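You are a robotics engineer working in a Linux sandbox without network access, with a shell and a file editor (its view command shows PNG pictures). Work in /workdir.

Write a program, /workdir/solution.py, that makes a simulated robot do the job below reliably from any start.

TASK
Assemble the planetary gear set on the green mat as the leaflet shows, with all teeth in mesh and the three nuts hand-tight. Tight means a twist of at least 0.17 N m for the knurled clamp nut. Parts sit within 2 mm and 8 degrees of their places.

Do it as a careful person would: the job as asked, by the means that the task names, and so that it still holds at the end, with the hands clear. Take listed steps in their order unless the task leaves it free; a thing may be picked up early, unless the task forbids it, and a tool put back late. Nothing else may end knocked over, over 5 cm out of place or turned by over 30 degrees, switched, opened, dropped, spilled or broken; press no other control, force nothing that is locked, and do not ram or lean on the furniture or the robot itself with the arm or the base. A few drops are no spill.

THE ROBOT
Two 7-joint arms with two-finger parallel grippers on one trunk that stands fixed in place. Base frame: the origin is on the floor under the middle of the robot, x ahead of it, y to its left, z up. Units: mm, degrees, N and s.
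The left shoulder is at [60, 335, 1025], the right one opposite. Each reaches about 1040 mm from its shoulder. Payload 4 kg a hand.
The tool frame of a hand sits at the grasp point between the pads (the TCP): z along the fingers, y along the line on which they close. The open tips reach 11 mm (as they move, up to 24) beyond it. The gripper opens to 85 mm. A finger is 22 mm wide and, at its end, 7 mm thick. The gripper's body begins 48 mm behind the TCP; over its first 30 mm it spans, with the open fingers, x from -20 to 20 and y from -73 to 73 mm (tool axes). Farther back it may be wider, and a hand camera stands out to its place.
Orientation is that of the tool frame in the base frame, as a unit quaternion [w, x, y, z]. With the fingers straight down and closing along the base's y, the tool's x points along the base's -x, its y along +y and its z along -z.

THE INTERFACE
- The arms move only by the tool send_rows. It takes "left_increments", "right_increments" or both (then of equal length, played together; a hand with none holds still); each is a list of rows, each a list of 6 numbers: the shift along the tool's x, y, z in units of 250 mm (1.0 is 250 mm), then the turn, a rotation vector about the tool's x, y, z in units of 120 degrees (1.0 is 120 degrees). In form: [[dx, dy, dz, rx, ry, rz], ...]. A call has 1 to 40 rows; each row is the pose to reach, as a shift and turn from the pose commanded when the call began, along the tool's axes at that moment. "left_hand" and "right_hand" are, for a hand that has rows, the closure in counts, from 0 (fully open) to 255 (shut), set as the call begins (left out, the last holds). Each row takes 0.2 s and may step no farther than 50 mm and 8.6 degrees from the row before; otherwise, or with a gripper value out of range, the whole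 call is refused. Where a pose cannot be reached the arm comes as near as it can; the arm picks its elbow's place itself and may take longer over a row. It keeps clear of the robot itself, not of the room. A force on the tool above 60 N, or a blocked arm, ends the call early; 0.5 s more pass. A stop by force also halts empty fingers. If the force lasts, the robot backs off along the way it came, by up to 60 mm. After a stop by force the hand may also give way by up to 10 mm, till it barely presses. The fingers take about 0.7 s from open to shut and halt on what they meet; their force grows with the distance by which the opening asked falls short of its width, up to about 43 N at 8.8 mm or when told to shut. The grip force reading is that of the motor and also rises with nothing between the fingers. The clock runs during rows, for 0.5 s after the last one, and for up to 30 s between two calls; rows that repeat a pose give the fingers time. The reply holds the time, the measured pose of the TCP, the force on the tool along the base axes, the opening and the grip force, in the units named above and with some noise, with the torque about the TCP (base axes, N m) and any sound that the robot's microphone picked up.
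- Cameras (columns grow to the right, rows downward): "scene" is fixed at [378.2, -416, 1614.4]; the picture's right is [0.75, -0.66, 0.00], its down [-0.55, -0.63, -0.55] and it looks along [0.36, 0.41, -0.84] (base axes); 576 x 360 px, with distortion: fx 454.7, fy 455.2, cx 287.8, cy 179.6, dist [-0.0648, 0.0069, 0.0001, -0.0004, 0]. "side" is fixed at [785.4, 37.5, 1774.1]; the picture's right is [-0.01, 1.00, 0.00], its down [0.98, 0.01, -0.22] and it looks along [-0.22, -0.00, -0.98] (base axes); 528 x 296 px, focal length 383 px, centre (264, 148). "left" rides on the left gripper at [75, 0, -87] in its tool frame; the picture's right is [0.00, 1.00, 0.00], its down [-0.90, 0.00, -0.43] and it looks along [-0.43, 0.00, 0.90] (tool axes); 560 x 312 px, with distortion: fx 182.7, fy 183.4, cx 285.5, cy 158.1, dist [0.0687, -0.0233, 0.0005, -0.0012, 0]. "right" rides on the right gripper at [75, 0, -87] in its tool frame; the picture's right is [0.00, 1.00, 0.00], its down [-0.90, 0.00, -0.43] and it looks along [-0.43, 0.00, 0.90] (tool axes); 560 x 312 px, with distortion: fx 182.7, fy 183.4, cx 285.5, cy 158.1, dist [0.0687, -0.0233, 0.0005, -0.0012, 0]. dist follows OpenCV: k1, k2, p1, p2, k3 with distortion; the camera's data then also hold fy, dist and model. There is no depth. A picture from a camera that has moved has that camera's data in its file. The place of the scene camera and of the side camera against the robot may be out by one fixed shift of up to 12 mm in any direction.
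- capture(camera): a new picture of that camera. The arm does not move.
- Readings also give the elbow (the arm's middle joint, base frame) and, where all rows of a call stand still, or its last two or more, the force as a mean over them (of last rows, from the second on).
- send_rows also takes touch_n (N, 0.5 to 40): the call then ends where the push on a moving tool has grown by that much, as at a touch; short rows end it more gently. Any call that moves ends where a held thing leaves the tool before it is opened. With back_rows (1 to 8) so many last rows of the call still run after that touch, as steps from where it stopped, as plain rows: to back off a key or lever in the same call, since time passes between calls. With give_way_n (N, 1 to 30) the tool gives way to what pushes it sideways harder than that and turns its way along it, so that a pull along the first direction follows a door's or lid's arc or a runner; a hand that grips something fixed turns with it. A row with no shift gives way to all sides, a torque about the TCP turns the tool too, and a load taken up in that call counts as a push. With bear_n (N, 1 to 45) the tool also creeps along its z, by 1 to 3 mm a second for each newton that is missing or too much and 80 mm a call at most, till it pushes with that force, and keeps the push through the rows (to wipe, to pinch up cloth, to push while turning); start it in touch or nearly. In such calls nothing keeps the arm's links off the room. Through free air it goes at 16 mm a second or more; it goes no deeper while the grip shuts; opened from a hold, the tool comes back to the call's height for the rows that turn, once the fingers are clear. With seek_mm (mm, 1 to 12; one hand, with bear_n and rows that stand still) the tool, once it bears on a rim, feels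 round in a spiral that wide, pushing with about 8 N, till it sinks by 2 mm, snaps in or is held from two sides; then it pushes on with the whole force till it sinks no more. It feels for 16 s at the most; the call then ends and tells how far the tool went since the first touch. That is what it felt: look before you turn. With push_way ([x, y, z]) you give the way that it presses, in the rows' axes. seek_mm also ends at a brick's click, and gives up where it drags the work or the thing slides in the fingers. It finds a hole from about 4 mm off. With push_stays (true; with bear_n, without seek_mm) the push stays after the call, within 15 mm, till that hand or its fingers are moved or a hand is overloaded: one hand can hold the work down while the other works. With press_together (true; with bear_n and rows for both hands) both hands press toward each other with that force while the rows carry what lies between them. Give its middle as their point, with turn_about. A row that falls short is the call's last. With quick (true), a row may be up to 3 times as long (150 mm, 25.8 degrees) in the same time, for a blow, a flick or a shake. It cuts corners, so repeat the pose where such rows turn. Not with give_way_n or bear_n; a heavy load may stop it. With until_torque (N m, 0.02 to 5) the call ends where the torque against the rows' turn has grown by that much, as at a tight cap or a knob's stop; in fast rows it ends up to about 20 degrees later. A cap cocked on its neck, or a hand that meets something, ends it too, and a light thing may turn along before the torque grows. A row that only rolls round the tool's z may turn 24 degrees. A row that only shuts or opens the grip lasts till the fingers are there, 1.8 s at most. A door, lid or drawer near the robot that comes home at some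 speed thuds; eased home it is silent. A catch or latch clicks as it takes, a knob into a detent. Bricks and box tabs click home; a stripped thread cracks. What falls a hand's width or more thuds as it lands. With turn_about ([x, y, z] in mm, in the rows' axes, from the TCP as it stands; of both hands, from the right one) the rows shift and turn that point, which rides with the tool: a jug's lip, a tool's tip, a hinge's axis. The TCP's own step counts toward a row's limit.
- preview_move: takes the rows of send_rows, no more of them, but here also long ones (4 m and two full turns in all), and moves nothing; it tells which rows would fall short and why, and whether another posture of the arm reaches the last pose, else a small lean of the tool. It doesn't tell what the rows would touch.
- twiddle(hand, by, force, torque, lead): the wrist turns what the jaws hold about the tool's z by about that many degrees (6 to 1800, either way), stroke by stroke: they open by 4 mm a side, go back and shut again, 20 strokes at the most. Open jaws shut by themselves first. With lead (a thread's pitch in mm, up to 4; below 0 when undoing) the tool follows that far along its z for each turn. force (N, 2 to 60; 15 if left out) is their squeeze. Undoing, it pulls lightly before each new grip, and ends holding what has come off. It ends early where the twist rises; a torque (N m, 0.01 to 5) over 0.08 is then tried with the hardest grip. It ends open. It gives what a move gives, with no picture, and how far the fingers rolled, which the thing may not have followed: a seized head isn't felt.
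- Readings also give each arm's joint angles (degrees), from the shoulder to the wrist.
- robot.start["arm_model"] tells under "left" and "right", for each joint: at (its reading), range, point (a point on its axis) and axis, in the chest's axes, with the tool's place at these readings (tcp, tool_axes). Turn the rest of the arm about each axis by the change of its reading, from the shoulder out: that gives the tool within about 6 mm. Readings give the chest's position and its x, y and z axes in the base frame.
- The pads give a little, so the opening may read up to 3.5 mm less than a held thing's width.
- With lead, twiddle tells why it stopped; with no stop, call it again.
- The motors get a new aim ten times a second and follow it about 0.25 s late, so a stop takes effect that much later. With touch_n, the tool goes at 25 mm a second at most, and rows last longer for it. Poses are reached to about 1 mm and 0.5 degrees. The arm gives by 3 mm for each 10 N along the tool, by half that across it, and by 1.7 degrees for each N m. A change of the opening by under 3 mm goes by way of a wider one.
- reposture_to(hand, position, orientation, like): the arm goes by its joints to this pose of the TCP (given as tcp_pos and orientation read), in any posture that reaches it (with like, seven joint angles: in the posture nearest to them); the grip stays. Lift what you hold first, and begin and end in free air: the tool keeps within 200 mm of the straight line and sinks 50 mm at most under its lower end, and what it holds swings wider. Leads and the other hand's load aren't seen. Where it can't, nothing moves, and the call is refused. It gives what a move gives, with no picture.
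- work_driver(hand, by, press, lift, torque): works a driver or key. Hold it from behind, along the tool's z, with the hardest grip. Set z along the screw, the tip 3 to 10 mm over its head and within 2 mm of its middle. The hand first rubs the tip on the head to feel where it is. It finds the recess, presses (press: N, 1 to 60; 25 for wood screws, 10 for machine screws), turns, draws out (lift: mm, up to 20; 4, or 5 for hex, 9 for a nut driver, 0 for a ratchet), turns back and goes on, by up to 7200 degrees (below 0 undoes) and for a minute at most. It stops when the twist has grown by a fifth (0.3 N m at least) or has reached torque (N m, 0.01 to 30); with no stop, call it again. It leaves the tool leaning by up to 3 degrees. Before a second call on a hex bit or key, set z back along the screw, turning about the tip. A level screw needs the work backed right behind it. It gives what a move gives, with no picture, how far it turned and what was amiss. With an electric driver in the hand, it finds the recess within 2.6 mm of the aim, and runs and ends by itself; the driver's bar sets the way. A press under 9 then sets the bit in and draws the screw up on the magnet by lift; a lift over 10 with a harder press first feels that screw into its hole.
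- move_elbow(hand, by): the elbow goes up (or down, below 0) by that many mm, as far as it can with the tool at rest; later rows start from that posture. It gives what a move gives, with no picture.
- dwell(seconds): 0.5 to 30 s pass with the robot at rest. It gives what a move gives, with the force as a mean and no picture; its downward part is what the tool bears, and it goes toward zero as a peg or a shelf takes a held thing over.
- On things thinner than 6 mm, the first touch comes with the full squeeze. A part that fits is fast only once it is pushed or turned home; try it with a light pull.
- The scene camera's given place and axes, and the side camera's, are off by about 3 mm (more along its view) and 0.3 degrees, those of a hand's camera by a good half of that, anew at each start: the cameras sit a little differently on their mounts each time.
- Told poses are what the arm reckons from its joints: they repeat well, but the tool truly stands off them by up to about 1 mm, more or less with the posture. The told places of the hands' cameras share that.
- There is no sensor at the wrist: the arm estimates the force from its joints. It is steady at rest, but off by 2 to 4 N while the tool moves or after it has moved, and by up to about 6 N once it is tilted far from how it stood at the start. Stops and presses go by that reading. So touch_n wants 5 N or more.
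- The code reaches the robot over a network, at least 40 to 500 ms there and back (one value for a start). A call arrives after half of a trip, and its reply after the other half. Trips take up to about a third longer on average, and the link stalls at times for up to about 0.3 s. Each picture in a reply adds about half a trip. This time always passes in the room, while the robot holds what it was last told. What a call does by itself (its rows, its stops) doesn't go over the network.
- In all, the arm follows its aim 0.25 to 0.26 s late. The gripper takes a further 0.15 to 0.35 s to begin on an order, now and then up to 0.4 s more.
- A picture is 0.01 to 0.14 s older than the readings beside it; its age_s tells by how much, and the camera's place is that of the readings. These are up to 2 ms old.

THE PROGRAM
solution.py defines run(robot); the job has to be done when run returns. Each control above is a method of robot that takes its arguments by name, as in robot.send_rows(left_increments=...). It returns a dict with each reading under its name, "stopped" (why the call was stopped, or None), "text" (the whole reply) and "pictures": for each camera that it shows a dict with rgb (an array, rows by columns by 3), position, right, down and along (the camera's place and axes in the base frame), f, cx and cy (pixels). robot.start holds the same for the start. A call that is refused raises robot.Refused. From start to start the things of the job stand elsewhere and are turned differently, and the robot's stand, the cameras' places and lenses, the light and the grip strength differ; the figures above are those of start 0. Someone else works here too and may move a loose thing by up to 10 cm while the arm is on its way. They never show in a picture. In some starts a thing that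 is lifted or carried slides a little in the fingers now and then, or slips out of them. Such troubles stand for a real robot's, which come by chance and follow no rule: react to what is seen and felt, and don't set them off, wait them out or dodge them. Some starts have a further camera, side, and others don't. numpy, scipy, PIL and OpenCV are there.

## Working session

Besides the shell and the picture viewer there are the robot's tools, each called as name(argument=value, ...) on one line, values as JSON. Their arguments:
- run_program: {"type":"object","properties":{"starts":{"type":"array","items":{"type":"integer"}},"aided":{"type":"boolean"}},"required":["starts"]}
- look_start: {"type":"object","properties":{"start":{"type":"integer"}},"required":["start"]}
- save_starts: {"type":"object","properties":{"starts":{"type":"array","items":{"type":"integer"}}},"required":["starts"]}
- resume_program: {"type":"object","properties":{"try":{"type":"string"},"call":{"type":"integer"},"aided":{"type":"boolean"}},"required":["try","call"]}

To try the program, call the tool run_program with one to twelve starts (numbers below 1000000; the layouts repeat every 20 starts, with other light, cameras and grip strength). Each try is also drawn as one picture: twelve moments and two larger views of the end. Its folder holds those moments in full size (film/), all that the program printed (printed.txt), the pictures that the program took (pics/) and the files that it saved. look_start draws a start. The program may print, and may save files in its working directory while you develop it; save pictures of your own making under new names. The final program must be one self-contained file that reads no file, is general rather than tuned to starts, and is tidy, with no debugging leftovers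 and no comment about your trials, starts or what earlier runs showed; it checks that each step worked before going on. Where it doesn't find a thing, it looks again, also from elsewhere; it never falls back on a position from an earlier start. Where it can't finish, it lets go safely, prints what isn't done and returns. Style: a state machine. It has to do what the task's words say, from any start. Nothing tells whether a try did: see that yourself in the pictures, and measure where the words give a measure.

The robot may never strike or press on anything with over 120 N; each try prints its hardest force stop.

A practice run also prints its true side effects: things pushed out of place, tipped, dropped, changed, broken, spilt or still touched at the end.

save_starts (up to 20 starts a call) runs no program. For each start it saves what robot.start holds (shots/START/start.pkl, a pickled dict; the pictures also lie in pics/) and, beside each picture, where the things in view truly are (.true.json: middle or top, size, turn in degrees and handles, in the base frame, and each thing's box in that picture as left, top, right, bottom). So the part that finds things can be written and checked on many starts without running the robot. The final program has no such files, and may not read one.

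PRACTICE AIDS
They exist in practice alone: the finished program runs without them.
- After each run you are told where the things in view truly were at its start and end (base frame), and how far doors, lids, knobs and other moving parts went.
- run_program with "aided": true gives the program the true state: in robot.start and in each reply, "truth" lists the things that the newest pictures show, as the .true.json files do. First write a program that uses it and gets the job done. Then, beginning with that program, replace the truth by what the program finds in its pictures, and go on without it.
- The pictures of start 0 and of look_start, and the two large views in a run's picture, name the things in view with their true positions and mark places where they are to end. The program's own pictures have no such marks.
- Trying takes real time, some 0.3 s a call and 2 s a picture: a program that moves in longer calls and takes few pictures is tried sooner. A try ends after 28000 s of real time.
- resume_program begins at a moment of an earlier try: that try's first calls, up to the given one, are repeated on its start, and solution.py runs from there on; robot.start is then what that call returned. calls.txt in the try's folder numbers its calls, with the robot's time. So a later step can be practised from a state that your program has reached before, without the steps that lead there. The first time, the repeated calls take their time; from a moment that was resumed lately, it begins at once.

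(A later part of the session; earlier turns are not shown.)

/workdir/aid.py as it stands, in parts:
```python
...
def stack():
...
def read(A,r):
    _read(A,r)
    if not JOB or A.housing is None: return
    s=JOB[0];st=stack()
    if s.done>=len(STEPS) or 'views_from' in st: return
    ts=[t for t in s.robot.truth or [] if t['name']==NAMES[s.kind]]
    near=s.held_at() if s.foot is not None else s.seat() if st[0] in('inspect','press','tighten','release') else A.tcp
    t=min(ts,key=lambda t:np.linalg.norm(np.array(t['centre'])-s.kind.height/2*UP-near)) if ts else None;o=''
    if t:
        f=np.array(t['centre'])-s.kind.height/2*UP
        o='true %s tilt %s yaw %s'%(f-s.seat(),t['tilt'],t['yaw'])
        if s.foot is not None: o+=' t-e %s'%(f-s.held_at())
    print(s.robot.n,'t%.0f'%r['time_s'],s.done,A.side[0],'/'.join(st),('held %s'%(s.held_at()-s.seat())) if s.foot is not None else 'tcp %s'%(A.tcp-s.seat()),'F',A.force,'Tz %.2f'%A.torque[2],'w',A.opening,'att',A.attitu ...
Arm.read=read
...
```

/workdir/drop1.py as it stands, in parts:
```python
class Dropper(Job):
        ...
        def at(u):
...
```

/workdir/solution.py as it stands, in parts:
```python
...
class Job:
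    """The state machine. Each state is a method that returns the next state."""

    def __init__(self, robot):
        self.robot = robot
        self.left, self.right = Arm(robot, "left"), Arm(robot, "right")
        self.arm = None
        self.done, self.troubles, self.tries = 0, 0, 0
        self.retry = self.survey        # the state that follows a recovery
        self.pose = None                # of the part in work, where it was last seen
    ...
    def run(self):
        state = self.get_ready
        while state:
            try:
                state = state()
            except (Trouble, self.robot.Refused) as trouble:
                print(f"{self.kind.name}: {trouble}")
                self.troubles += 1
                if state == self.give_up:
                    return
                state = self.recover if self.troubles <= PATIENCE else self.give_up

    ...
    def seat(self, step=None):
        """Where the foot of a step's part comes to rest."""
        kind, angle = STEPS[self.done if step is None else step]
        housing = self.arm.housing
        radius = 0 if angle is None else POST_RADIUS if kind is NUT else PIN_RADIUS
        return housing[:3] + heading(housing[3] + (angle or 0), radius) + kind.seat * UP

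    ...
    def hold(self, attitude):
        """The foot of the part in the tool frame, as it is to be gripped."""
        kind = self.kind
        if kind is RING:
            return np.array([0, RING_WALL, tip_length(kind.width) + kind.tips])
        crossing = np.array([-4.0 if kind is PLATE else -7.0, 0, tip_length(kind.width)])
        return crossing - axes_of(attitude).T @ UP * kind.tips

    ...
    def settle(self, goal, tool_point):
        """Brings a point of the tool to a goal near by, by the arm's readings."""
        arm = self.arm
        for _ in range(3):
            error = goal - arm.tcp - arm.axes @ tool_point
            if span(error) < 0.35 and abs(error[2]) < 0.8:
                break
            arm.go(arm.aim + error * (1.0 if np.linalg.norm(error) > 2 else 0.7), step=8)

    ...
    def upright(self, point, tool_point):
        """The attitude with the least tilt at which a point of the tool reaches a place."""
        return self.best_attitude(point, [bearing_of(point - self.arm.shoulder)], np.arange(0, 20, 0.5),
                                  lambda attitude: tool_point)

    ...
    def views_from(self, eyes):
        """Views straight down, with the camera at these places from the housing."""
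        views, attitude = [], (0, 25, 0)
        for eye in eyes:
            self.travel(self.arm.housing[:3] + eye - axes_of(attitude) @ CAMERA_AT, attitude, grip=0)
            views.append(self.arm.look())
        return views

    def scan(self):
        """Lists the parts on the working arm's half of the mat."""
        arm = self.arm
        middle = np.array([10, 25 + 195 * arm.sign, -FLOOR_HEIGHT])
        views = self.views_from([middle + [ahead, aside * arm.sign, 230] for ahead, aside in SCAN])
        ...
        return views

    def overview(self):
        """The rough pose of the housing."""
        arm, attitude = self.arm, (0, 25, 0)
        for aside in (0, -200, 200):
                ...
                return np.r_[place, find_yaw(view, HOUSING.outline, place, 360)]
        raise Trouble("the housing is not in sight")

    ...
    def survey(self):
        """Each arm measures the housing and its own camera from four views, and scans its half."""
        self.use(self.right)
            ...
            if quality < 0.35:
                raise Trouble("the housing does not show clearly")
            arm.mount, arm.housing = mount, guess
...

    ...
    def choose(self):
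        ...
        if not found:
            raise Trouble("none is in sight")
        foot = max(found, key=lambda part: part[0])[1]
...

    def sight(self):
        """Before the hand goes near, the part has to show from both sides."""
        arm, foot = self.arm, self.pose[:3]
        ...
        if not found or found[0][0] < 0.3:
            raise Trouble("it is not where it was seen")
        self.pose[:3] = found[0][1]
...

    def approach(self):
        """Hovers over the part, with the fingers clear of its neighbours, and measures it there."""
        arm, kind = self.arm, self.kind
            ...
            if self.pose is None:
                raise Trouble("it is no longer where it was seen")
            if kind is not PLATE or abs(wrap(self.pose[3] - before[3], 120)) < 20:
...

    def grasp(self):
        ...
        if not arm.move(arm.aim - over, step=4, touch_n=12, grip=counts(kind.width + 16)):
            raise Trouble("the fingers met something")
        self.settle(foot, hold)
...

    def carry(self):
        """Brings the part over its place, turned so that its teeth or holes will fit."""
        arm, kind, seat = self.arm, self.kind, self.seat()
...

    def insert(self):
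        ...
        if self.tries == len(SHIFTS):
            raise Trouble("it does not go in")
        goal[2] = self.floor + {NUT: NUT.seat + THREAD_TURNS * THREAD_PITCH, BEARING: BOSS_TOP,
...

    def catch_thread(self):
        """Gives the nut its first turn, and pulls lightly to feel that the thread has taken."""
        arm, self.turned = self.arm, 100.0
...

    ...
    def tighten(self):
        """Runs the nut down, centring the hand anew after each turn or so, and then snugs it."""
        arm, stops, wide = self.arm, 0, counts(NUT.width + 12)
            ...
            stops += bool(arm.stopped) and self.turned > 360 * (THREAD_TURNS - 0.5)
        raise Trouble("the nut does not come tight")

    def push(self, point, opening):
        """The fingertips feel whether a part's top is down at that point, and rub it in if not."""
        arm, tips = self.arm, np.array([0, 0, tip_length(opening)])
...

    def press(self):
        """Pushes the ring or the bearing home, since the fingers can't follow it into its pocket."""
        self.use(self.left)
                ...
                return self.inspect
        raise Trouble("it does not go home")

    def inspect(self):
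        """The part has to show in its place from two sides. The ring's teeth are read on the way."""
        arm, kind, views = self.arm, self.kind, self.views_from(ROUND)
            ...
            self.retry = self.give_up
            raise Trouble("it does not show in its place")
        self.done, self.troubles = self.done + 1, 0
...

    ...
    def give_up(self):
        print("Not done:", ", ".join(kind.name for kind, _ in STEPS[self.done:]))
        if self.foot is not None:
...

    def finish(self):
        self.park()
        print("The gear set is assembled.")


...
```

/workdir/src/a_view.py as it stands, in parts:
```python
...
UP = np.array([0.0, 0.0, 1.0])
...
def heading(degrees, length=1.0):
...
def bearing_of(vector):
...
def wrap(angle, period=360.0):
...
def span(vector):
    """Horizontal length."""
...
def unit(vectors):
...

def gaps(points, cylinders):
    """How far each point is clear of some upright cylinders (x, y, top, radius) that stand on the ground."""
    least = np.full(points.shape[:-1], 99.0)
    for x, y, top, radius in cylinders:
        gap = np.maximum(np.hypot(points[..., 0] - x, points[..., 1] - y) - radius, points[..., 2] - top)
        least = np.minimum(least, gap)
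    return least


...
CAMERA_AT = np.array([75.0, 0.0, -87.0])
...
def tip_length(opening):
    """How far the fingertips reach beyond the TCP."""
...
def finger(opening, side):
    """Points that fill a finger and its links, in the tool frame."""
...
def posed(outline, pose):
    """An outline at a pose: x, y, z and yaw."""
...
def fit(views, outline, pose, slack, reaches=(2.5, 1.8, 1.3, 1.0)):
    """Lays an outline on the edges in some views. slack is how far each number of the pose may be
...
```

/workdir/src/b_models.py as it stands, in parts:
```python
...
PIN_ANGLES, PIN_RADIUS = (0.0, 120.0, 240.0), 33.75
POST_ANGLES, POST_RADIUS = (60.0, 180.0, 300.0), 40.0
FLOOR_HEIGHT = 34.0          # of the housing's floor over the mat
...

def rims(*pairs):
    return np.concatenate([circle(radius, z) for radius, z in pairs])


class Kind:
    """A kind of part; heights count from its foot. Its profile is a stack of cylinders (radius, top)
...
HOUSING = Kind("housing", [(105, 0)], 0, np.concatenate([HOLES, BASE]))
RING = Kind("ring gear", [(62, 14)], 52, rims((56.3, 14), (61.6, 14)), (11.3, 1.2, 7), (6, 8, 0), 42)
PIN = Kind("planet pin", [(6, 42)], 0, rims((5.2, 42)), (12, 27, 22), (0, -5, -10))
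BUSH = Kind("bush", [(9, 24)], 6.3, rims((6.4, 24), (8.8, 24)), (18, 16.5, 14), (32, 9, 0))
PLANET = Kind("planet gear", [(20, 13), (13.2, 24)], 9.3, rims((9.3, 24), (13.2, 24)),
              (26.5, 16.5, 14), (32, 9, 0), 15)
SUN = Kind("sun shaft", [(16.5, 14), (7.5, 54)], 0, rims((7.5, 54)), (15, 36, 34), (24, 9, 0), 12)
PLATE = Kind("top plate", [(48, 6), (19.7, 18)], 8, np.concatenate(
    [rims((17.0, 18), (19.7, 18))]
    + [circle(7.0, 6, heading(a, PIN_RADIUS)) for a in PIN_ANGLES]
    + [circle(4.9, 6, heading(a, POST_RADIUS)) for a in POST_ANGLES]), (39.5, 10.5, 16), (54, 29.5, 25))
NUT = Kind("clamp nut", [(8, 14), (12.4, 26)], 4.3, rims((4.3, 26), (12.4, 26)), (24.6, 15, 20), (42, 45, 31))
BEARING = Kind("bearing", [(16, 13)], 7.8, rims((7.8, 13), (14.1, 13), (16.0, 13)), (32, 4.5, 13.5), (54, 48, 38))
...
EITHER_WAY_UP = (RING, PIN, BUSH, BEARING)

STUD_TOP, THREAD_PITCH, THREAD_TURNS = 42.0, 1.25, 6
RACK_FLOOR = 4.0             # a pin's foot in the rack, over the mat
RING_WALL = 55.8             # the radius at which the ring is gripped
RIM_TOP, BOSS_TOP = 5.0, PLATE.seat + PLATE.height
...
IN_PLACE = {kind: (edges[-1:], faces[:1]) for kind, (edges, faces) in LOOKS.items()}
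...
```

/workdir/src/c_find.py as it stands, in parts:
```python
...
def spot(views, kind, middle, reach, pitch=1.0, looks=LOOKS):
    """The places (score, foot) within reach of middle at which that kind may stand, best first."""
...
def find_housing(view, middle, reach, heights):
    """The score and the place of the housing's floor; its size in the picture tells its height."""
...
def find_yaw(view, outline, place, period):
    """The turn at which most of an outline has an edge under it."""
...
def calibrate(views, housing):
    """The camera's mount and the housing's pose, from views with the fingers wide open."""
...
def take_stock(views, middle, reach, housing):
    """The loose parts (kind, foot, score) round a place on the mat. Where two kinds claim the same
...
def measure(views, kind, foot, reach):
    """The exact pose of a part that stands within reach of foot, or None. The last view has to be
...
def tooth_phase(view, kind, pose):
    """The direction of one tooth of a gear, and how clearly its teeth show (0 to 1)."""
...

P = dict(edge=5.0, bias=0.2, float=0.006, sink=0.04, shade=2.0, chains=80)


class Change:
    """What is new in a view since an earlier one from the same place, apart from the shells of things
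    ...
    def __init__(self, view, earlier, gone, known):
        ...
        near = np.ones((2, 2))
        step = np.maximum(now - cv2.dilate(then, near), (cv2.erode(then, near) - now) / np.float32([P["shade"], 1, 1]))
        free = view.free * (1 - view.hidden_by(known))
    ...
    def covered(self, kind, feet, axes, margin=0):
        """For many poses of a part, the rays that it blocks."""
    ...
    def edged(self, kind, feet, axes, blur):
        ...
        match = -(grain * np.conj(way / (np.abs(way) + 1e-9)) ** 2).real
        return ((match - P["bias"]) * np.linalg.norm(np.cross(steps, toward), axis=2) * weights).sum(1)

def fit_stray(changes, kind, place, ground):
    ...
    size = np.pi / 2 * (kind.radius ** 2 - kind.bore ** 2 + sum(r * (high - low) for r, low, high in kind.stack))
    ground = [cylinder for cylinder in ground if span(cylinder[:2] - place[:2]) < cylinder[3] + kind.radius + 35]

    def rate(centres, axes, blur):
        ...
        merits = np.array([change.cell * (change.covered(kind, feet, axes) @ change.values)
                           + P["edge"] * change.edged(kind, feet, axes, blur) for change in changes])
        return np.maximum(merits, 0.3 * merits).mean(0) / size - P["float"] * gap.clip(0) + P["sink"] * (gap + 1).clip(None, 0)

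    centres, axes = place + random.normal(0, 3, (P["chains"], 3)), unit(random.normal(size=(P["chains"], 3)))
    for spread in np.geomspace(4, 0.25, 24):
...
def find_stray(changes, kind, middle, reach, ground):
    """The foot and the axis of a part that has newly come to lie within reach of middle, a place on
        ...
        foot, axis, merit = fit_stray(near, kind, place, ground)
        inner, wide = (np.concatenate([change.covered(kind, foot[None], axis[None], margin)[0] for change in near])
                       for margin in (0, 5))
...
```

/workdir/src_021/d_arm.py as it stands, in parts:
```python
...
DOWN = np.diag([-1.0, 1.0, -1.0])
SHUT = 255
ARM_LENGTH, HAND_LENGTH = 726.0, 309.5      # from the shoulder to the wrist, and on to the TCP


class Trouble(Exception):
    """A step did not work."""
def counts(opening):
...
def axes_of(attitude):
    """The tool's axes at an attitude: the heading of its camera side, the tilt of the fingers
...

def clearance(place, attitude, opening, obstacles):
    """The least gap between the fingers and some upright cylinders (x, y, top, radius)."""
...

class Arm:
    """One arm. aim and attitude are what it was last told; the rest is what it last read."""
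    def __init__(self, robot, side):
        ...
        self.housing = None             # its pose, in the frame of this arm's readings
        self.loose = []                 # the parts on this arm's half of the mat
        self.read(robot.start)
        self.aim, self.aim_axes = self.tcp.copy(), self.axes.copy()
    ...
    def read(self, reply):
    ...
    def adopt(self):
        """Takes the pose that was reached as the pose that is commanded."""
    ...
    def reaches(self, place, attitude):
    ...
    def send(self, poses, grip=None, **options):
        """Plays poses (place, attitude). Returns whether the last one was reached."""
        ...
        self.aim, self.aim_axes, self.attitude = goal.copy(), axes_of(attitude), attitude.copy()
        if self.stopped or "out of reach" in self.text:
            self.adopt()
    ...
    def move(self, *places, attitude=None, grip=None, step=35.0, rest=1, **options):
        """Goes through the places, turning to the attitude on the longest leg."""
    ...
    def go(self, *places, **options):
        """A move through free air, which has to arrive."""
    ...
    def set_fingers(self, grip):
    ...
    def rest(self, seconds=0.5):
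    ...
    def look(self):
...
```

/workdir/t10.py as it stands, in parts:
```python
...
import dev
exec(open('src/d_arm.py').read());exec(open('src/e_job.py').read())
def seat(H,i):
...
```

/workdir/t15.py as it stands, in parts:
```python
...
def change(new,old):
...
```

View /workdir/v/a.png

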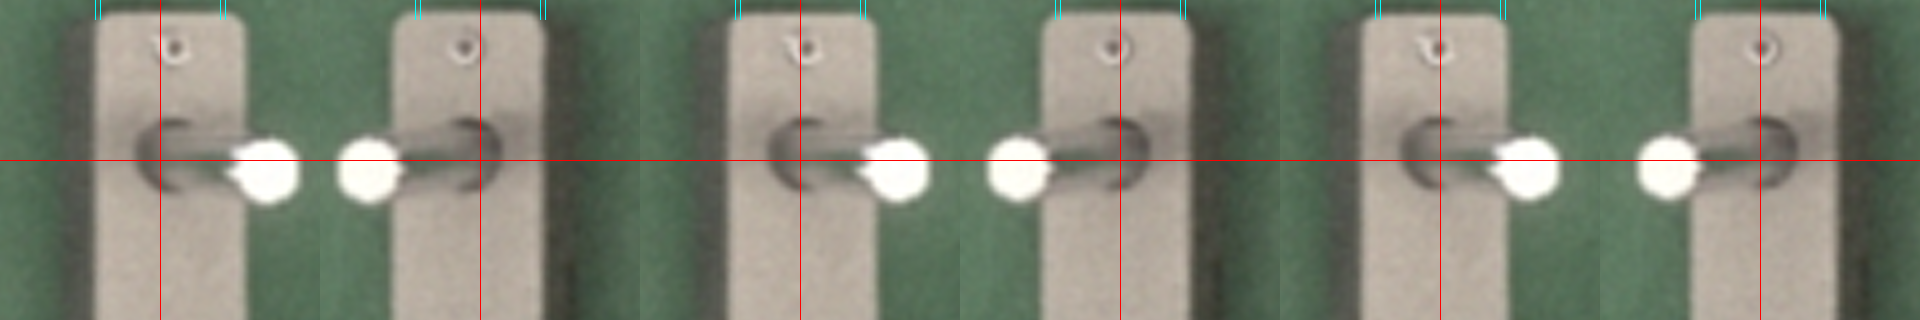

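```bash
cd /workdir && python3 - <<'E'
def sub(f,a,b,n=1):
    s=open(f).read(); assert s.count(a)>=1,(f,a); open(f,'w').write(s.replace(a,b) if n==0 else s.replace(a,b,n))
f='src/a_view.py'
sub(f,'''def gaps(points, cylinders):
    """How far each point is clear of some upright cylinders (x, y, top, radius) that stand on the ground."""
    least = np.full(points.shape[:-1], 99.0)
    for x, y, top, radius in cylinders:
        gap = np.maximum(np.hypot(points[..., 0] - x, points[..., 1] - y) - radius, points[..., 2] - top)
        least = np.minimum(least, gap)
    return least
''','''def gaps(points, ground):
    """How far, up to 15 mm, each point is clear of the ground: upright cylinders (x, y, top, radius)."""
    least, flat = np.full(points.shape[:-1], 15.0), points.reshape(-1, 3)
    beside = np.hypot(*(ground[:, :2] - ground[:, :2].clip(flat[:, :2].min(0), flat[:, :2].max(0))).T)
    for x, y, top, radius in ground[(beside < ground[:, 3] + 15) & (ground[:, 2] > flat[:, 2].min() - 15)]:
        gap = np.maximum(np.hypot(points[..., 0] - x, points[..., 1] - y) - radius, points[..., 2] - top)
        least = np.minimum(least, gap)
    return least


def overlap(points, ground, margin):
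    """By how much some points have to rise to be over all of the ground that is within margin of them."""
    over = np.hypot(points[:, :1] - ground[:, 0], points[:, 1:2] - ground[:, 1]) < ground[:, 3] + margin
    return (ground[:, 2] - points[:, 2:])[over].max()
''')
f='src/c_find.py'
sub(f,'''P = dict(edge=5.0, bias=0.2, float=0.006, sink=0.04, shade=2.0, chains=80)

''','')
sub(f,'np.float32([P["shade"], 1, 1])','np.float32([2, 1, 1])')
sub(f,'P["bias"]','0.2');sub(f,'P["edge"]','5');sub(f,'P["float"]','0.006');sub(f,'P["sink"]','0.04');sub(f,'P["chains"]','80',0)
sub(f,'''    ground = [cylinder for cylinder in ground if span(cylinder[:2] - place[:2]) < cylinder[3] + kind.radius + 35]
''','')
s=open(f).read();i=s.index('        inner, wide = (')
s=s[:i]+'''        rim = np.concatenate([change.values[(change.covered(kind, foot[None], axis[None], 5)
                                             & ~change.covered(kind, foot[None], axis[None]))[0]] for change in near])
        found.append((merit - max(rim.sum() / (len(rim) + 1) + 0.4, 0) / 2, foot, axis))
    score, *pose = max(found, key=lambda pose: pose[0], default=(0,))
    return pose if score > 0.35 else None
'''
open(f,'w').write(s)
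sub('src/b_models.py','''RACK_FLOOR = 4.0             # a pin's foot in the rack, over the mat''','''RACK_FLOOR, RACK_TOP = 4.0, 18.0        # over the mat''')
sub('src/b_models.py','''def rims(''','''# The housing as upright cylinders (x, y, top, radius): the mat, the body, the base plate and the posts.
SOLIDS = np.array(
    [(0, 0, -FLOOR_HEIGHT, 1e4), (0, 0, 0, 66)]
    + [(x, y, -23, 12) for x in np.linspace(-60, 60, 9) for y in np.linspace(-68, 68, 9) if np.hypot(x, y) > 55]
    + [(*heading(a, POST_RADIUS)[:2], top, radius) for a in POST_ANGLES for top, radius in ((25, 7), (42, 4))])


def rims(''')
sub('src/b_models.py','STUD_TOP, THREAD_PITCH, THREAD_TURNS = 42.0, 1.25, 6','THREAD_PITCH, THREAD_TURNS = 1.25, 6')
f='src/d_arm.py'
s=open(f).read();i=s.index('def clearance');j=s.index('class Arm')
s=s[:i]+'''def attitudes_across(axis):
    """The attitudes at which the fingers close across an axis."""
    along = wrap(bearing_of(axis), 180)
    for turn in (along, along - 180 * np.sign(along), *range(-90, 91, 15)):
        for tilt in (0, 11, -12, 22, TILT_RANGE[0], 35, 50, TILT_RANGE[1]):
            seen = axes_of((turn, tilt, 0)).T @ axis
            roll = wrap(bearing_of(seen), 180) if span(seen) > 0.06 else 0
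            if max(abs(turn), abs(turn - roll)) < 105:
                yield np.array([turn, tilt, roll])


def hand(opening):
    """Points on the fingers, the gripper's body and the camera, in the tool frame."""
    block = np.array([(x, y, z) for x in (-1, 0, 1) for y in (-1, -0.5, 0, 0.5, 1) for z in (-1, 0, 1)])
    return np.r_[finger(opening, -1), finger(opening, 1), block * (20, 50, 15) + (0, 0, -63),
                 block * (40, 40, 40) + (0, 0, -140), block * (20, 25, 15) + CAMERA_AT + (0, 0, -10)]


def clearance(place, attitude, opening, ground):
    return gaps(hand(opening) @ axes_of(attitude).T + place, ground).min()


'''+s[j:]
s=s.replace('''SHUT = 255
''','''SHUT = 255
TILT_RANGE = (-25, 65)                      # of the fingers, with the hand clear of the mat
''')
s=s.replace('''        self.loose = []                 # the parts on this arm's half of the mat
''','''        self.loose = []                 # the parts (kind, foot, score) on this arm's half of the mat
        self.first_loose = self.first_views = None      # that half as it was at first
''')
open(f,'w').write(s)
E
cat > src/e_job.py <<'E'


# ---------------------------------------------------------------- the job

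STEPS = ([(RING, None)] + [(kind, a) for kind in (PIN, BUSH, PLANET) for a in PIN_ANGLES]
         + [(SUN, None), (PLATE, None)] + [(NUT, a) for a in POST_ANGLES] + [(BEARING, None)])
LEFT_HANDED = (RING, NUT)
TILT = 22.0                  # at this tilt of the fingers the hand's camera looks almost straight down
HEADINGS = np.array([0, 15, -15, 30, -30, 45, -45, 60, -60, 75, -75, 90, -90])
BENCH = np.array([680.0, 0.0, 750.0])       # where the search for the work begins
PATIENCE = 12                # troubles in one step before the job is given up

# The camera's places: from the middle of a half of the mat, and from the housing.
SCAN = [(x, y * way, 230) for x, way in ((-185, 1), (-70, -1), (45, 1)) for y in (-130, 0, 130)]
ROUND = ((-30, -120, 200), (-115, 0, 200), (-30, 120, 200), (65, 0, 200), (0, 0, 200))

# The tries at a fit: how far and which way the part is shifted, and by how many notches it is turned.
SHIFTS = ([(0, 0)] + [(1.5, a) for a in (180, 0, 240, 60, 120, 300)]
          + [(3.0, a) for a in (180, 0, 225, 45, 135, 315, 90, 270)])
NOTCHES = (0, 1, -1, 2, -2, 3)
NOTCH = {PLANET: 4.0, SUN: 5.0, PLATE: 0.7}


def ways_to_rest(kind, axis):
    """For a part held with that axis in the tool frame: (quarter turns from upright, tilt of the
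    fingers) at which it can be set down."""
    upright = np.degrees(np.arctan2(axis[0], -axis[2]))
    tilts = [(abs(quarters), wrap(upright - 90 * quarters)) for quarters in (0, 1, -1, 2)]
    lean = min(1.2 * kind.stack[0][0], 20)
    return [(quarters, np.clip(tilt, *TILT_RANGE)) for quarters, tilt in tilts
            if abs(tilt - np.clip(tilt, *TILT_RANGE)) < (12 if quarters else lean)]


def grips(kind, foot, axis):
    """The ways to grip a part in any pose: (place of the TCP, attitude, width of the part, depth)."""
    for attitude in attitudes_across(axis):
        axes = axes_of(attitude)
        ahead, behind = abs(axes[:, 0] @ axis), -axes[:, 2] @ axis
        for level in (kind.waist, kind.tips + 5):
            for depth in (6, 3, 0.3):
                lowest = level - 11 * ahead - depth * behind if behind > 0.7 else 0
                width = 2 * max(radius for radius, _, high in kind.stack if high > min(lowest, kind.height - 1))
                offsets = (0,)
                if kind is RING and behind > 0.99:
                    width, offsets = RING.width, (RING_WALL, -RING_WALL)
                for offset in offsets if width < 70 and level - depth * behind < kind.height - 3 else ():
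                    yield foot + level * axis - axes @ (0, offset, tip_length(width) - depth), attitude, width, depth


class Job:
    """The state machine. Each state is a method that returns the next state."""

    def __init__(self, robot):
        self.robot = robot
        self.left, self.right = Arm(robot, "left"), Arm(robot, "right")
        self.arm = None
        self.done, self.troubles, self.tries = 0, 0, 0
        self.retry = self.survey        # the state that follows a recovery
        self.rack = []                  # where the pins stood at first
        self.watch = None               # the arm that last found the housing in order, and its views
        self.empty = []                 # places at which the part in work did not show on a closer look
        self.pose, self.sightings = None, []        # of the part in work, where it was last seen
        self.stray = None               # its foot and axis, if it has fallen
        self.foot = self.axis = None    # of the held part, in the tool frame
        self.spin = 0.0                 # its turn against the hand's heading
        self.fitted_at = None           # the hand's attitude over the part's place
        self.ring_gap = 0.0             # the direction of a gap between the ring's teeth
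        self.turned = 0.0               # how far the nut in work is screwed on

    def run(self):
        state = self.get_ready
        while state:
            try:
                state = state()
            except (Trouble, self.robot.Refused) as trouble:
                print(f"{self.kind.name}: {trouble}")
                self.troubles += 1
                if state == self.give_up:
                    return
                state = self.recover if self.troubles <= PATIENCE else self.give_up

    # ---- what follows from the step in hand

    @property
    def kind(self):
        return STEPS[min(self.done, len(STEPS) - 1)][0]

    @property
    def floor(self):
        return self.arm.housing[2]

    @property
    def loose(self):
        return self.left.loose + self.right.loose

    @property
    def follow_up(self):
        """The state that follows once the part in work is let go at its place."""
        return {RING: self.press, BEARING: self.press, NUT: self.tighten}.get(self.kind, self.inspect)

    def seat(self, step=None):
        """Where the foot of a step's part comes to rest."""
        kind, angle = STEPS[self.done if step is None else step]
        housing = self.arm.housing
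        radius = 0 if angle is None else POST_RADIUS if kind is NUT else PIN_RADIUS
        return housing[:3] + heading(housing[3] + (angle or 0), radius) + kind.seat * UP

    def half(self):
        """The middle of the working arm's half of the mat, from the housing."""
        return np.array([10, 25 + 195 * self.arm.sign, -FLOOR_HEIGHT])

    def ground(self, apart_from=None):
        """The mat and all that is known to stand on it, as upright cylinders (x, y, top, radius)."""
        housing = self.arm.housing
        found = list(np.c_[posed(SOLIDS[:, :3], housing), SOLIDS[:, 3]])
        found += [(*(housing[:3] + heading(a, 58) + (RING.height if self.done else RIM_TOP) * UP), 7)
                  for a in range(0, 360, 8)]
        found += [(*(pin + heading(housing[3], x) + (RACK_TOP - RACK_FLOOR) * UP), 15)
                  for pin in self.rack for x in (-18, -6, 6, 18)]
        parts = [(STEPS[step][0], self.seat(step)) for step in range(1, self.done)]
        parts += [(kind, foot) for kind, foot, score in self.loose
                  if score > 0.35 and (apart_from is None or span(foot - apart_from) > 12)]
        return np.array(found + [(*(foot + top * UP), radius) for kind, foot in parts for radius, _, top in kind.stack])

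    def forget(self, place):
        for arm in (self.left, self.right):
            arm.loose = [part for part in arm.loose if span(part[1] - place) > 12]

    def held_at(self):
        return self.arm.tcp + self.arm.axes @ self.foot

    def hold(self, attitude):
        """The foot of the part in the tool frame, as it is to be gripped."""
        kind = self.kind
        if kind is RING:
            return np.array([0, RING_WALL, tip_length(kind.width) + kind.tips])
        crossing = np.array([-4.0 if kind is PLATE else -7.0, 0, tip_length(kind.width)])
        return crossing - axes_of(attitude).T @ UP * kind.tips

    # ---- ways of moving

    def route(self, place):
        """The corners of a way to a place that goes sideways only in front of the leaflet."""
        ends, front = (self.arm.aim, place), self.arm.housing[0] + 70
        turns = [np.array([front, *end[1:]]) for end in ends if end[0] > front and abs(ends[0][1] - place[1]) > 25]
        return np.array([ends[0], *turns, place])

    def travel(self, place, attitude, grip=None):
        """Takes the empty hand over everything on the mat."""
        level = max(self.ground()[:, 2].max() + 48, self.floor + 75)
        way = [[x, y, max(z, level)] for x, y, z in self.route(place)]
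        self.arm.go(*way, place, attitude=attitude, grip=grip)

    def ferry(self, place, attitude):
        """Takes the held part to above a place, as low as the things on the way allow."""
        arm, ground, corners = self.arm, self.ground(), self.route(place)
        points = np.r_[hand(arm.opening), self.kind.shell(self.foot, self.axis).reshape(-1, 3)]
        passed = np.cumsum([0] + [span(leg) + 0.01 for leg in np.diff(corners, axis=0)])
        share = np.linspace(0, 1, int(max(passed[-1] / 20, np.abs(attitude - arm.attitude).sum() / 6)) + 2)
        way = np.array([np.interp(share * passed[-1], passed, values) for values in corners.T]).T
        turns = arm.attitude + np.outer(share, attitude - arm.attitude)
        needed = np.array([at[2] + overlap(points @ axes_of(turn).T + at, ground, 14) + 9 for at, turn in zip(way, turns)])
        rows = np.arange(len(way))
        way[:, 2] = (needed - 25 * np.abs(rows - rows[:, None])).max(1)
        arm.go([*way[0, :2], max(way[0, 2], arm.aim[2])], step=10, rest=0)
        poses = list(zip(way, turns))
        if not all(arm.send(poses[i:i + 40]) for i in range(0, len(poses), 40)):
            raise Trouble(f"it did not get to its place ({arm.stopped or 'out of reach'})")
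        self.check_grip()

    def park(self):
        arm = self.arm
        place = np.array([480.0, 400.0 * arm.sign, 960.0])
        if arm.housing is None:
            arm.go([*arm.aim[:2], max(arm.aim[2], place[2])], place, attitude=(0, 0, 0), grip=0)
        else:
            self.travel(place, (0, 0, 0), grip=0)

    def use(self, arm):
        if self.arm not in (None, arm):
            self.park()
        self.arm = arm

    def settle(self, goal, tool_point):
        """Brings a point of the tool to a goal near by, by the arm's readings."""
        arm = self.arm
        for _ in range(3):
            error = goal - arm.tcp - arm.axes @ tool_point
            if span(error) < 0.35 and abs(error[2]) < 0.8:
                break
            arm.go(arm.aim + error * (1.0 if np.linalg.norm(error) > 2 else 0.7), step=8)

    def best_attitude(self, foot, headings, tilts, hold, opening=None):
        """Of the attitudes that reach, the first one that leaves the fingers room to open so far."""
        choices, ground = [], self.ground(foot)[1:]
        for rank, turn in enumerate(headings):
            for tilt in tilts:
                attitude = np.array([turn, tilt, 0.0])
                place = foot - axes_of(attitude) @ hold(attitude)
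                if all(self.arm.reaches(place + up * UP, attitude) for up in (0, 60)):
                    room = min(clearance(place, attitude, opening, ground), 4.0) if opening else 0
                    choices.append((rank + (tilt - tilts[0]) / 2 - 10 * room, len(choices), attitude))
        if not choices:
            raise Trouble("out of reach")
        return min(choices)[2]

    def upright(self, point, tool_point):
        """The attitude with the least tilt at which a point of the tool reaches a place."""
        return self.best_attitude(point, [bearing_of(point - self.arm.shoulder)], np.arange(0, 20, 0.5),
                                  lambda attitude: tool_point)

    def check_grip(self, width=None):
        opening = self.arm.opening
        if opening < 7 or width and abs(opening - width) > 2.8:
            raise Trouble(f"the fingers are {opening} mm apart")

    def let_go(self, room=7):
        arm, self.foot = self.arm, None
        arm.move([*arm.aim[:2], arm.tcp[2]], grip=counts(arm.opening + room), rest=5)
        arm.go(arm.aim + 30 * UP, step=8)

    def push(self, point, opening):
        """The fingertips feel whether a part's top is down at that point, and rub it in if not."""
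        arm, tips = self.arm, np.array([0, 0, tip_length(opening)])
        attitude = self.upright(point, tips)
        self.travel(point + 22 * UP - axes_of(attitude) @ tips, attitude, counts(opening))
        self.settle(point + 15 * UP, tips)
        arm.move(arm.aim - 21 * UP, step=1.5, touch_n=12)
        down = (arm.tcp + arm.axes @ tips - point)[2] < 1.2 + 0.15 * attitude[1]
        if not down:
            arm.send([(arm.aim - 4 * UP + heading(turn, 1.2 * (turn < 360)), attitude) for turn in range(0, 420, 30)])
        arm.go(arm.aim + 30 * UP, step=8)
        arm.adopt()
        return down

    # ---- ways of looking

    def views_from(self, eyes):
        """Views straight down, with the camera at these places from the housing."""
        views, attitude = [], (0, 25, 0)
        for eye in eyes:
            self.travel(self.arm.housing[:3] + eye - axes_of(attitude) @ CAMERA_AT, attitude, grip=0)
            views.append(self.arm.look())
        return views

    def scan(self, shift=0):
        """Lists the parts on the working arm's half of the mat."""
        arm = self.arm
        views = self.views_from(self.half() + shift + np.multiply(SCAN, (1, arm.sign, 1)))
        arm.loose = take_stock(views, arm.housing[:3] + self.half(), (250, 220), arm.housing[:3])
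        return views

    def overview(self):
        """The rough pose of the housing."""
        arm, attitude = self.arm, (0, 25, 0)
        for aside in (0, -200, 200):
            middle = BENCH + [0, aside, 0]
            arm.go(middle + 320 * UP - axes_of(attitude) @ CAMERA_AT, attitude=attitude, grip=0)
            view = arm.look()
            score, place = find_housing(view, middle, (200, 250), 50)
            if score > 0.3:
                place = find_housing(view, place, 15, 10)[1]
                return np.r_[place, find_yaw(view, HOUSING.outline, place, 360)]
        raise Trouble("the housing is not in sight")

    def shows_in_place(self, views):
        return sum(any(score > 0.35 for score, _ in spot([view], self.kind, self.seat(), 2.5, 0.5, IN_PLACE))
                   for view in views) >= 2

    def trace(self, views, earlier, middle, reach, known=()):
        """Whether the part in work has come to lie round middle since the earlier views."""
        gone = [kind.shell(foot) for kind, foot, score in self.left.first_loose + self.right.first_loose
                if score > 0.4 and all(span(foot - place) > 4 for _, place, _ in self.loose)]
        others = [kind.shell(foot) for kind, foot, score in self.loose if kind is not self.kind and score > 0.55]
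        changes = [Change(view, old, gone, [*known, *others]) for view, old in zip(views, earlier)]
        loose, self.arm.loose = self.arm.loose, [part for part in self.arm.loose
                                                 if part[0] is not self.kind and part[2] > 0.55]
        ground, self.arm.loose = self.ground(), loose
        self.stray = find_stray(changes, self.kind, self.arm.housing[:3] + middle, reach, ground)
        return self.stray is not None

    def stands_near(self, foot):
        """Whether the traced part stands upright with its foot at about that place."""
        kind, (place, axis) = self.kind, self.stray
        offset = place + kind.height / 2 * (axis - UP) - foot
        return (abs(axis[2]) if kind in EITHER_WAY_UP else axis[2]) > 0.975 and span(offset) < 4 and offset[2] < 6

    # ---- states

    def get_ready(self):
        for self.arm in (self.left, self.right):
            self.park()
        return self.survey

    def survey(self):
        """Each arm measures the housing and its own camera from four views, and scans its half."""
        self.use(self.right)
        guess = self.overview()
        for arm in (self.right, self.left):
            self.use(arm)
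            views, attitude = [], np.array([0, TILT, 0])
            for away, aside, roll in ((150, 50, 0), (80, 0, -100), (80, 0, 100), (70, 0, 0)):
                arm.go(guess[:3] - (away + 4 * self.troubles) * axes_of(attitude)[:, 2] + [0, aside * arm.sign, 0],
                       attitude=attitude + [0, 0, roll], grip=0)
                views.append(arm.look())
            mount, guess, quality = calibrate(views, guess)
            if quality < 0.35:
                raise Trouble("the housing does not show clearly")
            arm.mount, arm.housing = mount, guess
            arm.first_views, arm.first_loose = self.scan(), arm.loose
        self.rack = [foot for kind, foot, score in self.loose if kind is PIN and score > 0.35]
        self.watch, self.troubles = (self.arm, self.views_from(ROUND)), 0
        return self.choose

    def choose(self):
        """Takes the nearest of the parts that showed clearly, else the likeliest one."""
        self.retry, housing = self.search, self.arm.housing[:3]
        found = [(min(score, 0.55) - span(foot - housing) / 1e4, foot) for kind, foot, score in self.loose
                 if kind is self.kind and all(span(foot - place) > 8 for place in self.empty)]
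        if not found:
            self.empty = []
            raise Trouble("none is in sight")
        foot = max(found, key=lambda part: part[0])[1]
        self.use(self.left if foot[1] > housing[1] + 40 or self.kind in LEFT_HANDED else self.right)
        in_rack = self.kind is PIN and any(span(foot - pin) < 6 for pin in self.rack)
        self.pose = np.r_[foot[:2], self.floor - FLOOR_HEIGHT + RACK_FLOOR * in_rack, 0]
        return self.sight

    def sight(self):
        """Before the hand goes near, the part has to show from both sides."""
        arm, foot = self.arm, self.pose[:3]
        self.sightings = self.views_from(
            [np.clip(foot + [-15, aside, 0] - arm.housing[:3], (-220, -345, 200), (90, 365, 200))
             for aside in (110 * arm.sign, -110 * arm.sign)])
        for score, place in spot(self.sightings, self.kind, foot, 10, 0.5)[:1]:
            if score > 0.4:
                self.pose[:3] = place
                return self.approach
        self.empty.append(foot)
        if any(score > 0.55 and span(place - foot) < 8 for _, place, score in self.loose):
            raise Trouble("it is not where it was seen")
        return self.choose

    def approach(self):
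        """Hovers over the part, with the fingers clear of its neighbours, and measures it there."""
        arm, kind = self.arm, self.kind
        for _ in range(2):
            first = {RING: 30, PLATE: wrap(self.pose[3] - arm.housing[3], 120) / 2}.get(kind, 0)
            attitude = self.best_attitude(self.pose[:3], first + HEADINGS,
                                          [0] if kind is RING else np.arange(TILT, 46, 3), self.hold, kind.width + 18)
            place = self.pose[:3] - axes_of(attitude) @ self.hold(attitude)
            self.travel(place + (kind.height - kind.tips + 10) * UP, attitude, counts(kind.width + 22))
            pose, before = measure(self.sightings + [arm.look()], kind, self.pose[:3], 4), self.pose
            if pose is None:
                raise Trouble("it is no longer where it was seen")
            self.pose = pose
            if kind is not PLATE or abs(wrap(pose[3] - before[3], 120)) < 20:
                break
        return self.grasp

    def grasp(self):
        arm, kind, foot = self.arm, self.kind, self.pose[:3]
        hold, over = self.hold(arm.attitude), (kind.height - kind.tips + 4) * UP
        self.settle(foot + over, hold)
        if not arm.move(arm.aim - over, step=4, touch_n=12, grip=counts(kind.width + 16)):
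            raise Trouble("the fingers met something")
        self.settle(foot, hold)
        arm.set_fingers(SHUT)
        self.check_grip(kind.width)
        self.foot, self.axis = arm.axes.T @ (foot - arm.tcp), arm.axes.T @ UP
        self.foot[1] = hold[1]
        self.spin = self.pose[3] - arm.attitude[0]
        self.forget(foot)
        return self.carry

    def carry(self):
        """Brings the part over its place, turned so that its teeth or holes will fit."""
        arm, kind, seat = self.arm, self.kind, self.seat()
        angle, yaw = STEPS[self.done][1] or 0, arm.housing[3]
        if kind is RING:
            headings = [yaw + 30]
        elif kind is NUT:
            headings = [bearing_of(seat - arm.shoulder) + 50]
        elif kind in NOTCH:
            period = 360 / (kind.teeth or 3)
            wanted = yaw + {PLANET: angle + 2.8 * self.ring_gap, SUN: -3.5 * self.ring_gap, PLATE: 0}[kind]
            headings = sorted(wrap(wanted - self.spin, period) + period * np.arange(-3, 4), key=abs)
            headings = [turn for turn in headings if abs(turn) < 80]
        else:
            headings = HEADINGS[:9]
        self.fitted_at = self.best_attitude(seat, headings, [arm.attitude[1]], lambda _: self.foot, kind.width + 7)
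        hover = np.array([*seat[:2], self.floor + kind.entry + 7])
        self.ferry(hover - axes_of(self.fitted_at) @ self.foot, self.fitted_at)
        self.settle(hover, self.foot)
        self.tries = 0
        return self.insert

    def insert(self):
        """Lowers the part gently. Each further try begins a little to one side and, with a gear, a
        little turned."""
        arm, kind, seat = self.arm, self.kind, self.seat()
        if self.tries == (7 if kind is PIN else len(SHIFTS)):
            raise Trouble("it does not go in")
        start = np.array([*seat[:2], self.held_at()[2]])
        if self.tries:
            shift, way = SHIFTS[self.tries]
            guided = kind is SUN or self.floor < start[2] < self.floor + kind.entry - 11
            start += heading(self.fitted_at[0] + way, shift * (0.4 if guided else 1)) + 3 * UP
            arm.go([*arm.aim[:2], arm.tcp[2] + 3], step=3)
            arm.adopt()
            attitude = self.fitted_at + [NOTCH.get(kind, 0) * NOTCHES[self.tries % len(NOTCHES)], 0, 0]
            arm.go(start - axes_of(attitude) @ self.foot, attitude=attitude, step=3)
        self.tries += 1
        self.settle(start, self.foot)
        goal = {NUT: NUT.seat + THREAD_TURNS * THREAD_PITCH, BEARING: BOSS_TOP, RING: RIM_TOP}.get(kind, kind.seat)
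        arm.move(arm.aim - (self.held_at()[2] - self.floor - goal + 4) * UP, step=1.5, touch_n=11)
        self.check_grip(kind.width)
        if self.held_at()[2] > self.floor + kind.past:
            return self.insert
        return self.catch_thread if kind is NUT else self.release

    def catch_thread(self):
        """Gives the nut its first turn, and pulls lightly to feel that the thread has taken."""
        arm, self.turned = self.arm, 100.0
        foot, attitude = arm.aim + arm.aim_axes @ self.foot, arm.attitude.copy()
        foot[2] = self.held_at()[2] - 1
        turns = [attitude - [turn, 0, 0] for turn in np.linspace(0, self.turned, 15)[1:]]
        arm.send([(foot - axes_of(turned) @ self.foot, turned) for turned in turns])
        before = self.held_at()[2]
        arm.go(arm.aim + 5 * UP, step=1)
        if self.held_at()[2] > before + 2.5:
            return self.insert
        arm.go(arm.aim - 4 * UP, step=1)
        return self.release

    def release(self):
        self.retry = self.follow_up
        self.let_go(12 if self.kind is NUT else 7)
        return self.follow_up

    def tighten(self):
        """Runs the nut down, centring the hand anew after each turn or so, and then snugs it."""
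        self.use(self.left)
        arm, stops, wide, self.retry = self.arm, 0, counts(NUT.width + 12), self.search
        hold, low = np.array([0, 0, tip_length(NUT.width) - 5]), self.seat() + (NUT.tips + 5) * UP
        attitude = self.upright(low - 50 * UP, hold)
        self.travel(low + 28 * UP - axes_of(attitude) @ hold, attitude + [0, 2, 0], wide)
        for _ in range(14):
            goal = low + max(THREAD_TURNS - self.turned / 360, 0) * THREAD_PITCH * UP
            arm.go(goal - axes_of(attitude) @ hold, attitude=attitude, grip=wide, step=8)
            self.settle(goal, hold)
            if stops:
                arm.set_fingers(SHUT)
                self.check_grip(NUT.width)
                tight = not arm.move(attitude=attitude + [0, 0, 45], until_torque=0.3, rest=0)
                arm.set_fingers(wide)
                if tight or stops > 1:
                    arm.go(arm.aim + 25 * UP, attitude=attitude + [0, 2, 0], step=8)
                    return self.inspect
            reply = self.robot.twiddle(hand=arm.side, by=440, force=15, torque=0.25, lead=THREAD_PITCH)
            arm.read(reply)
            arm.adopt()
            self.turned += abs(reply["fingers rolled"])
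            stops += bool(arm.stopped) and self.turned > 360 * (THREAD_TURNS - 0.5)
        raise Trouble("the nut does not come tight")

    def press(self):
        """Pushes the ring or the bearing home, since the fingers can't follow it into its pocket."""
        self.use(self.left)
        top, yaw, self.retry = self.seat() + self.kind.height * UP, self.arm.housing[3], self.search
        spots = [(top + heading(yaw + a, 58.5), 0) for a in PIN_ANGLES] if self.kind is RING else [(top, 20)]
        for _ in range(4):
            if all([self.push(*where) for where in spots]):
                return self.inspect
        raise Trouble("it does not go home")

    def inspect(self):
        """The part has to show in its place from two sides. The ring's teeth are read on the way."""
        arm, views, self.retry = self.arm, self.views_from(ROUND), self.search
        if not self.shows_in_place(views):
            raise Trouble("it does not show in its place")
        if self.kind in (RING, BUSH, PLANET):
            pose = fit(views[-1:], RING.outline, np.r_[arm.housing[:3], 0], (2, 2, 0, 0))[0]
            tooth = tooth_phase(views[-1], RING, pose)[0] - arm.housing[3]
            self.ring_gap = wrap(tooth + 180 / RING.teeth, 360 / RING.teeth)
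        self.done, self.troubles, self.turned, self.empty, self.watch = self.done + 1, 0, 0, [], (arm, views)
        return self.choose if self.done < len(STEPS) else self.finish

    def recover(self):
        """Frees the hand. What it still holds is set down, to be taken anew."""
        arm = self.arm
        arm.rest()
        arm.adopt()
        if self.foot is None or arm.opening < 7:
            self.let_go()
            return self.retry
        arm.go(arm.aim + 25 * UP, step=4)
        return self.set_down

    def search(self):
        """Looks for what has changed: on the housing, and then on each half of the mat."""
        arm, earlier = self.watch
        self.use(arm)
        views = self.views_from(ROUND)
        if self.shows_in_place(views):
            return self.follow_up
        if self.trace(views, earlier, -FLOOR_HEIGHT * UP, 100):
            resting = self.seat() + max(self.kind.past - self.kind.seat - 5, 0) * UP
            return self.follow_up if self.follow_up != self.inspect and self.stands_near(resting) else self.retrieve
        side = 1 if self.pose is None or self.pose[1] > arm.housing[1] else -1
        for arm in (self.left, self.right)[::side]:
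            self.use(arm)
            built = Kind("what is built", [(RING.radius, 45)], 0, None).shell(arm.housing[:3])
            if self.trace(self.scan(), arm.first_views, self.half(), (250, 220), [built]):
                listed = any(kind is self.kind and self.stands_near(foot) for kind, foot, _ in arm.loose)
                return self.choose if listed and (arm is self.left or self.kind not in LEFT_HANDED) else self.retrieve
        for arm in (self.right, self.left)[::side]:
            if not any(kind is self.kind and score > 0.5 for kind, _, score in self.loose):
                self.use(arm)
                self.scan(heading(140 * self.troubles, 30))
        return self.choose

    def retrieve(self):
        """Grips the fallen part across its axis, in the way that lets the hand stand it up soonest."""
        kind, (foot, axis), seen_from = self.kind, self.stray, self.arm.housing[:3]
        if abs(foot[1] - seen_from[1]) > 45:
            self.use(self.left if foot[1] > seen_from[1] else self.right)
        arm, choices = self.arm, []
        foot = foot + arm.housing[:3] - seen_from
        self.forget(foot + kind.height / 2 * axis)
        self.pose, ground = np.r_[foot, 0], self.ground()
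        for foot, axis in [(foot, axis), (foot + kind.height * axis, -axis)][:1 + (kind in EITHER_WAY_UP)]:
            for place, attitude, width, depth in grips(kind, foot, axis):
                if all(arm.reaches(place + up * UP, attitude) for up in (0, 80)):
                    room = min(clearance(place, attitude, width + 8, ground), 3)
                    turns = min(ways_to_rest(kind, axes_of(attitude).T @ axis))[0]
                    cost = 20 * turns + 60 * max(1 - room, 0) - 3 * room - depth + np.abs(attitude).sum() / 15
                    choices.append((cost, len(choices), place, attitude, width, foot, axis))
        self.troubles += 1
        if not choices or self.troubles > PATIENCE:
            raise Trouble("it lies where the hand can't get it")
        _, _, place, attitude, width, foot, axis = min(choices)
        above = place + (kind.radius + 14) * UP
        self.travel(above, attitude, counts(width + 9))
        self.settle(above, np.zeros(3))
        arm.move(arm.aim - above + place, step=2, touch_n=9)
        if arm.tcp[2] > place[2] + 5:
            raise Trouble("the fingers met something")
        arm.move(arm.aim + 0.7 * bool(arm.stopped) * UP, grip=SHUT, rest=5)
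        self.check_grip()
        self.axis = unit(arm.axes.T @ axis * (1, 0, 1))
        self.foot = arm.axes.T @ (foot - arm.tcp) * (1, kind is RING, 1)
        return self.set_down

    def set_down(self):
        """Lowers the held part on a clear spot of the mat: upright if the hand can turn so far."""
        arm, kind, ground, choices = self.arm, self.kind, self.ground(), []
        shell = kind.shell(self.foot, self.axis).reshape(-1, 3)
        sides = [y for y in range(-290, 300, 20) if y > 140 or y < -140 and kind not in LEFT_HANDED]
        for clear in [arm.housing[:3] + (x, y, -FLOOR_HEIGHT) for x in (-140, -115, -90) for y in sides]:
            free = min((np.hypot(*(ground[1:, :2] - clear[:2]).T) - ground[1:, 3]).min() - kind.radius, 60)
            for quarters, tilt in ways_to_rest(kind, self.axis) if free > 10 else ():
                for turn in HEADINGS[:9]:
                    attitude = np.array([turn, tilt, 0])
                    turned = shell @ axes_of(attitude).T
                    place = clear - (*turned.mean(0)[:2], turned[:, 2].min())
                    if all(arm.reaches(place + up * UP, attitude) for up in (0, 120)):
                        room = min(clearance(place, attitude, arm.opening + 10, ground[1:]), 10)
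                        cost = 100 * quarters - free - 10 * room + span(place - arm.aim) / 10 + abs(turn) / 5
                        choices.append((cost, len(choices), place, attitude, quarters))
        if not choices:
            raise Trouble("there is no room to set it down")
        _, _, place, attitude, quarters = min(choices)
        self.ferry(place, attitude)
        arm.move(place - 6 * UP, step=1.5, touch_n=7)
        self.check_grip()
        self.pose = np.r_[self.held_at()[:2], self.floor - FLOOR_HEIGHT, 0]
        self.let_go(10)
        if quarters:
            return self.search
        (self.left if place[1] > arm.housing[1] else self.right).loose.append((kind, self.pose[:3], 1.0))
        self.empty = []
        return self.choose

    def give_up(self):
        print("Not done:", ", ".join(kind.name for kind, _ in STEPS[self.done:]))
        if self.foot is not None:
            self.arm.move(self.arm.aim - 120 * UP, step=4, touch_n=10)
        self.let_go()
        self.park()

    def finish(self):
        self.park()
        print("The gear set is assembled.")
E
grep -n "first_views, arm.first_loose" src/e_job.py
```

```text
310:            arm.first_views, arm.first_loose = self.scan(), arm.loose
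```

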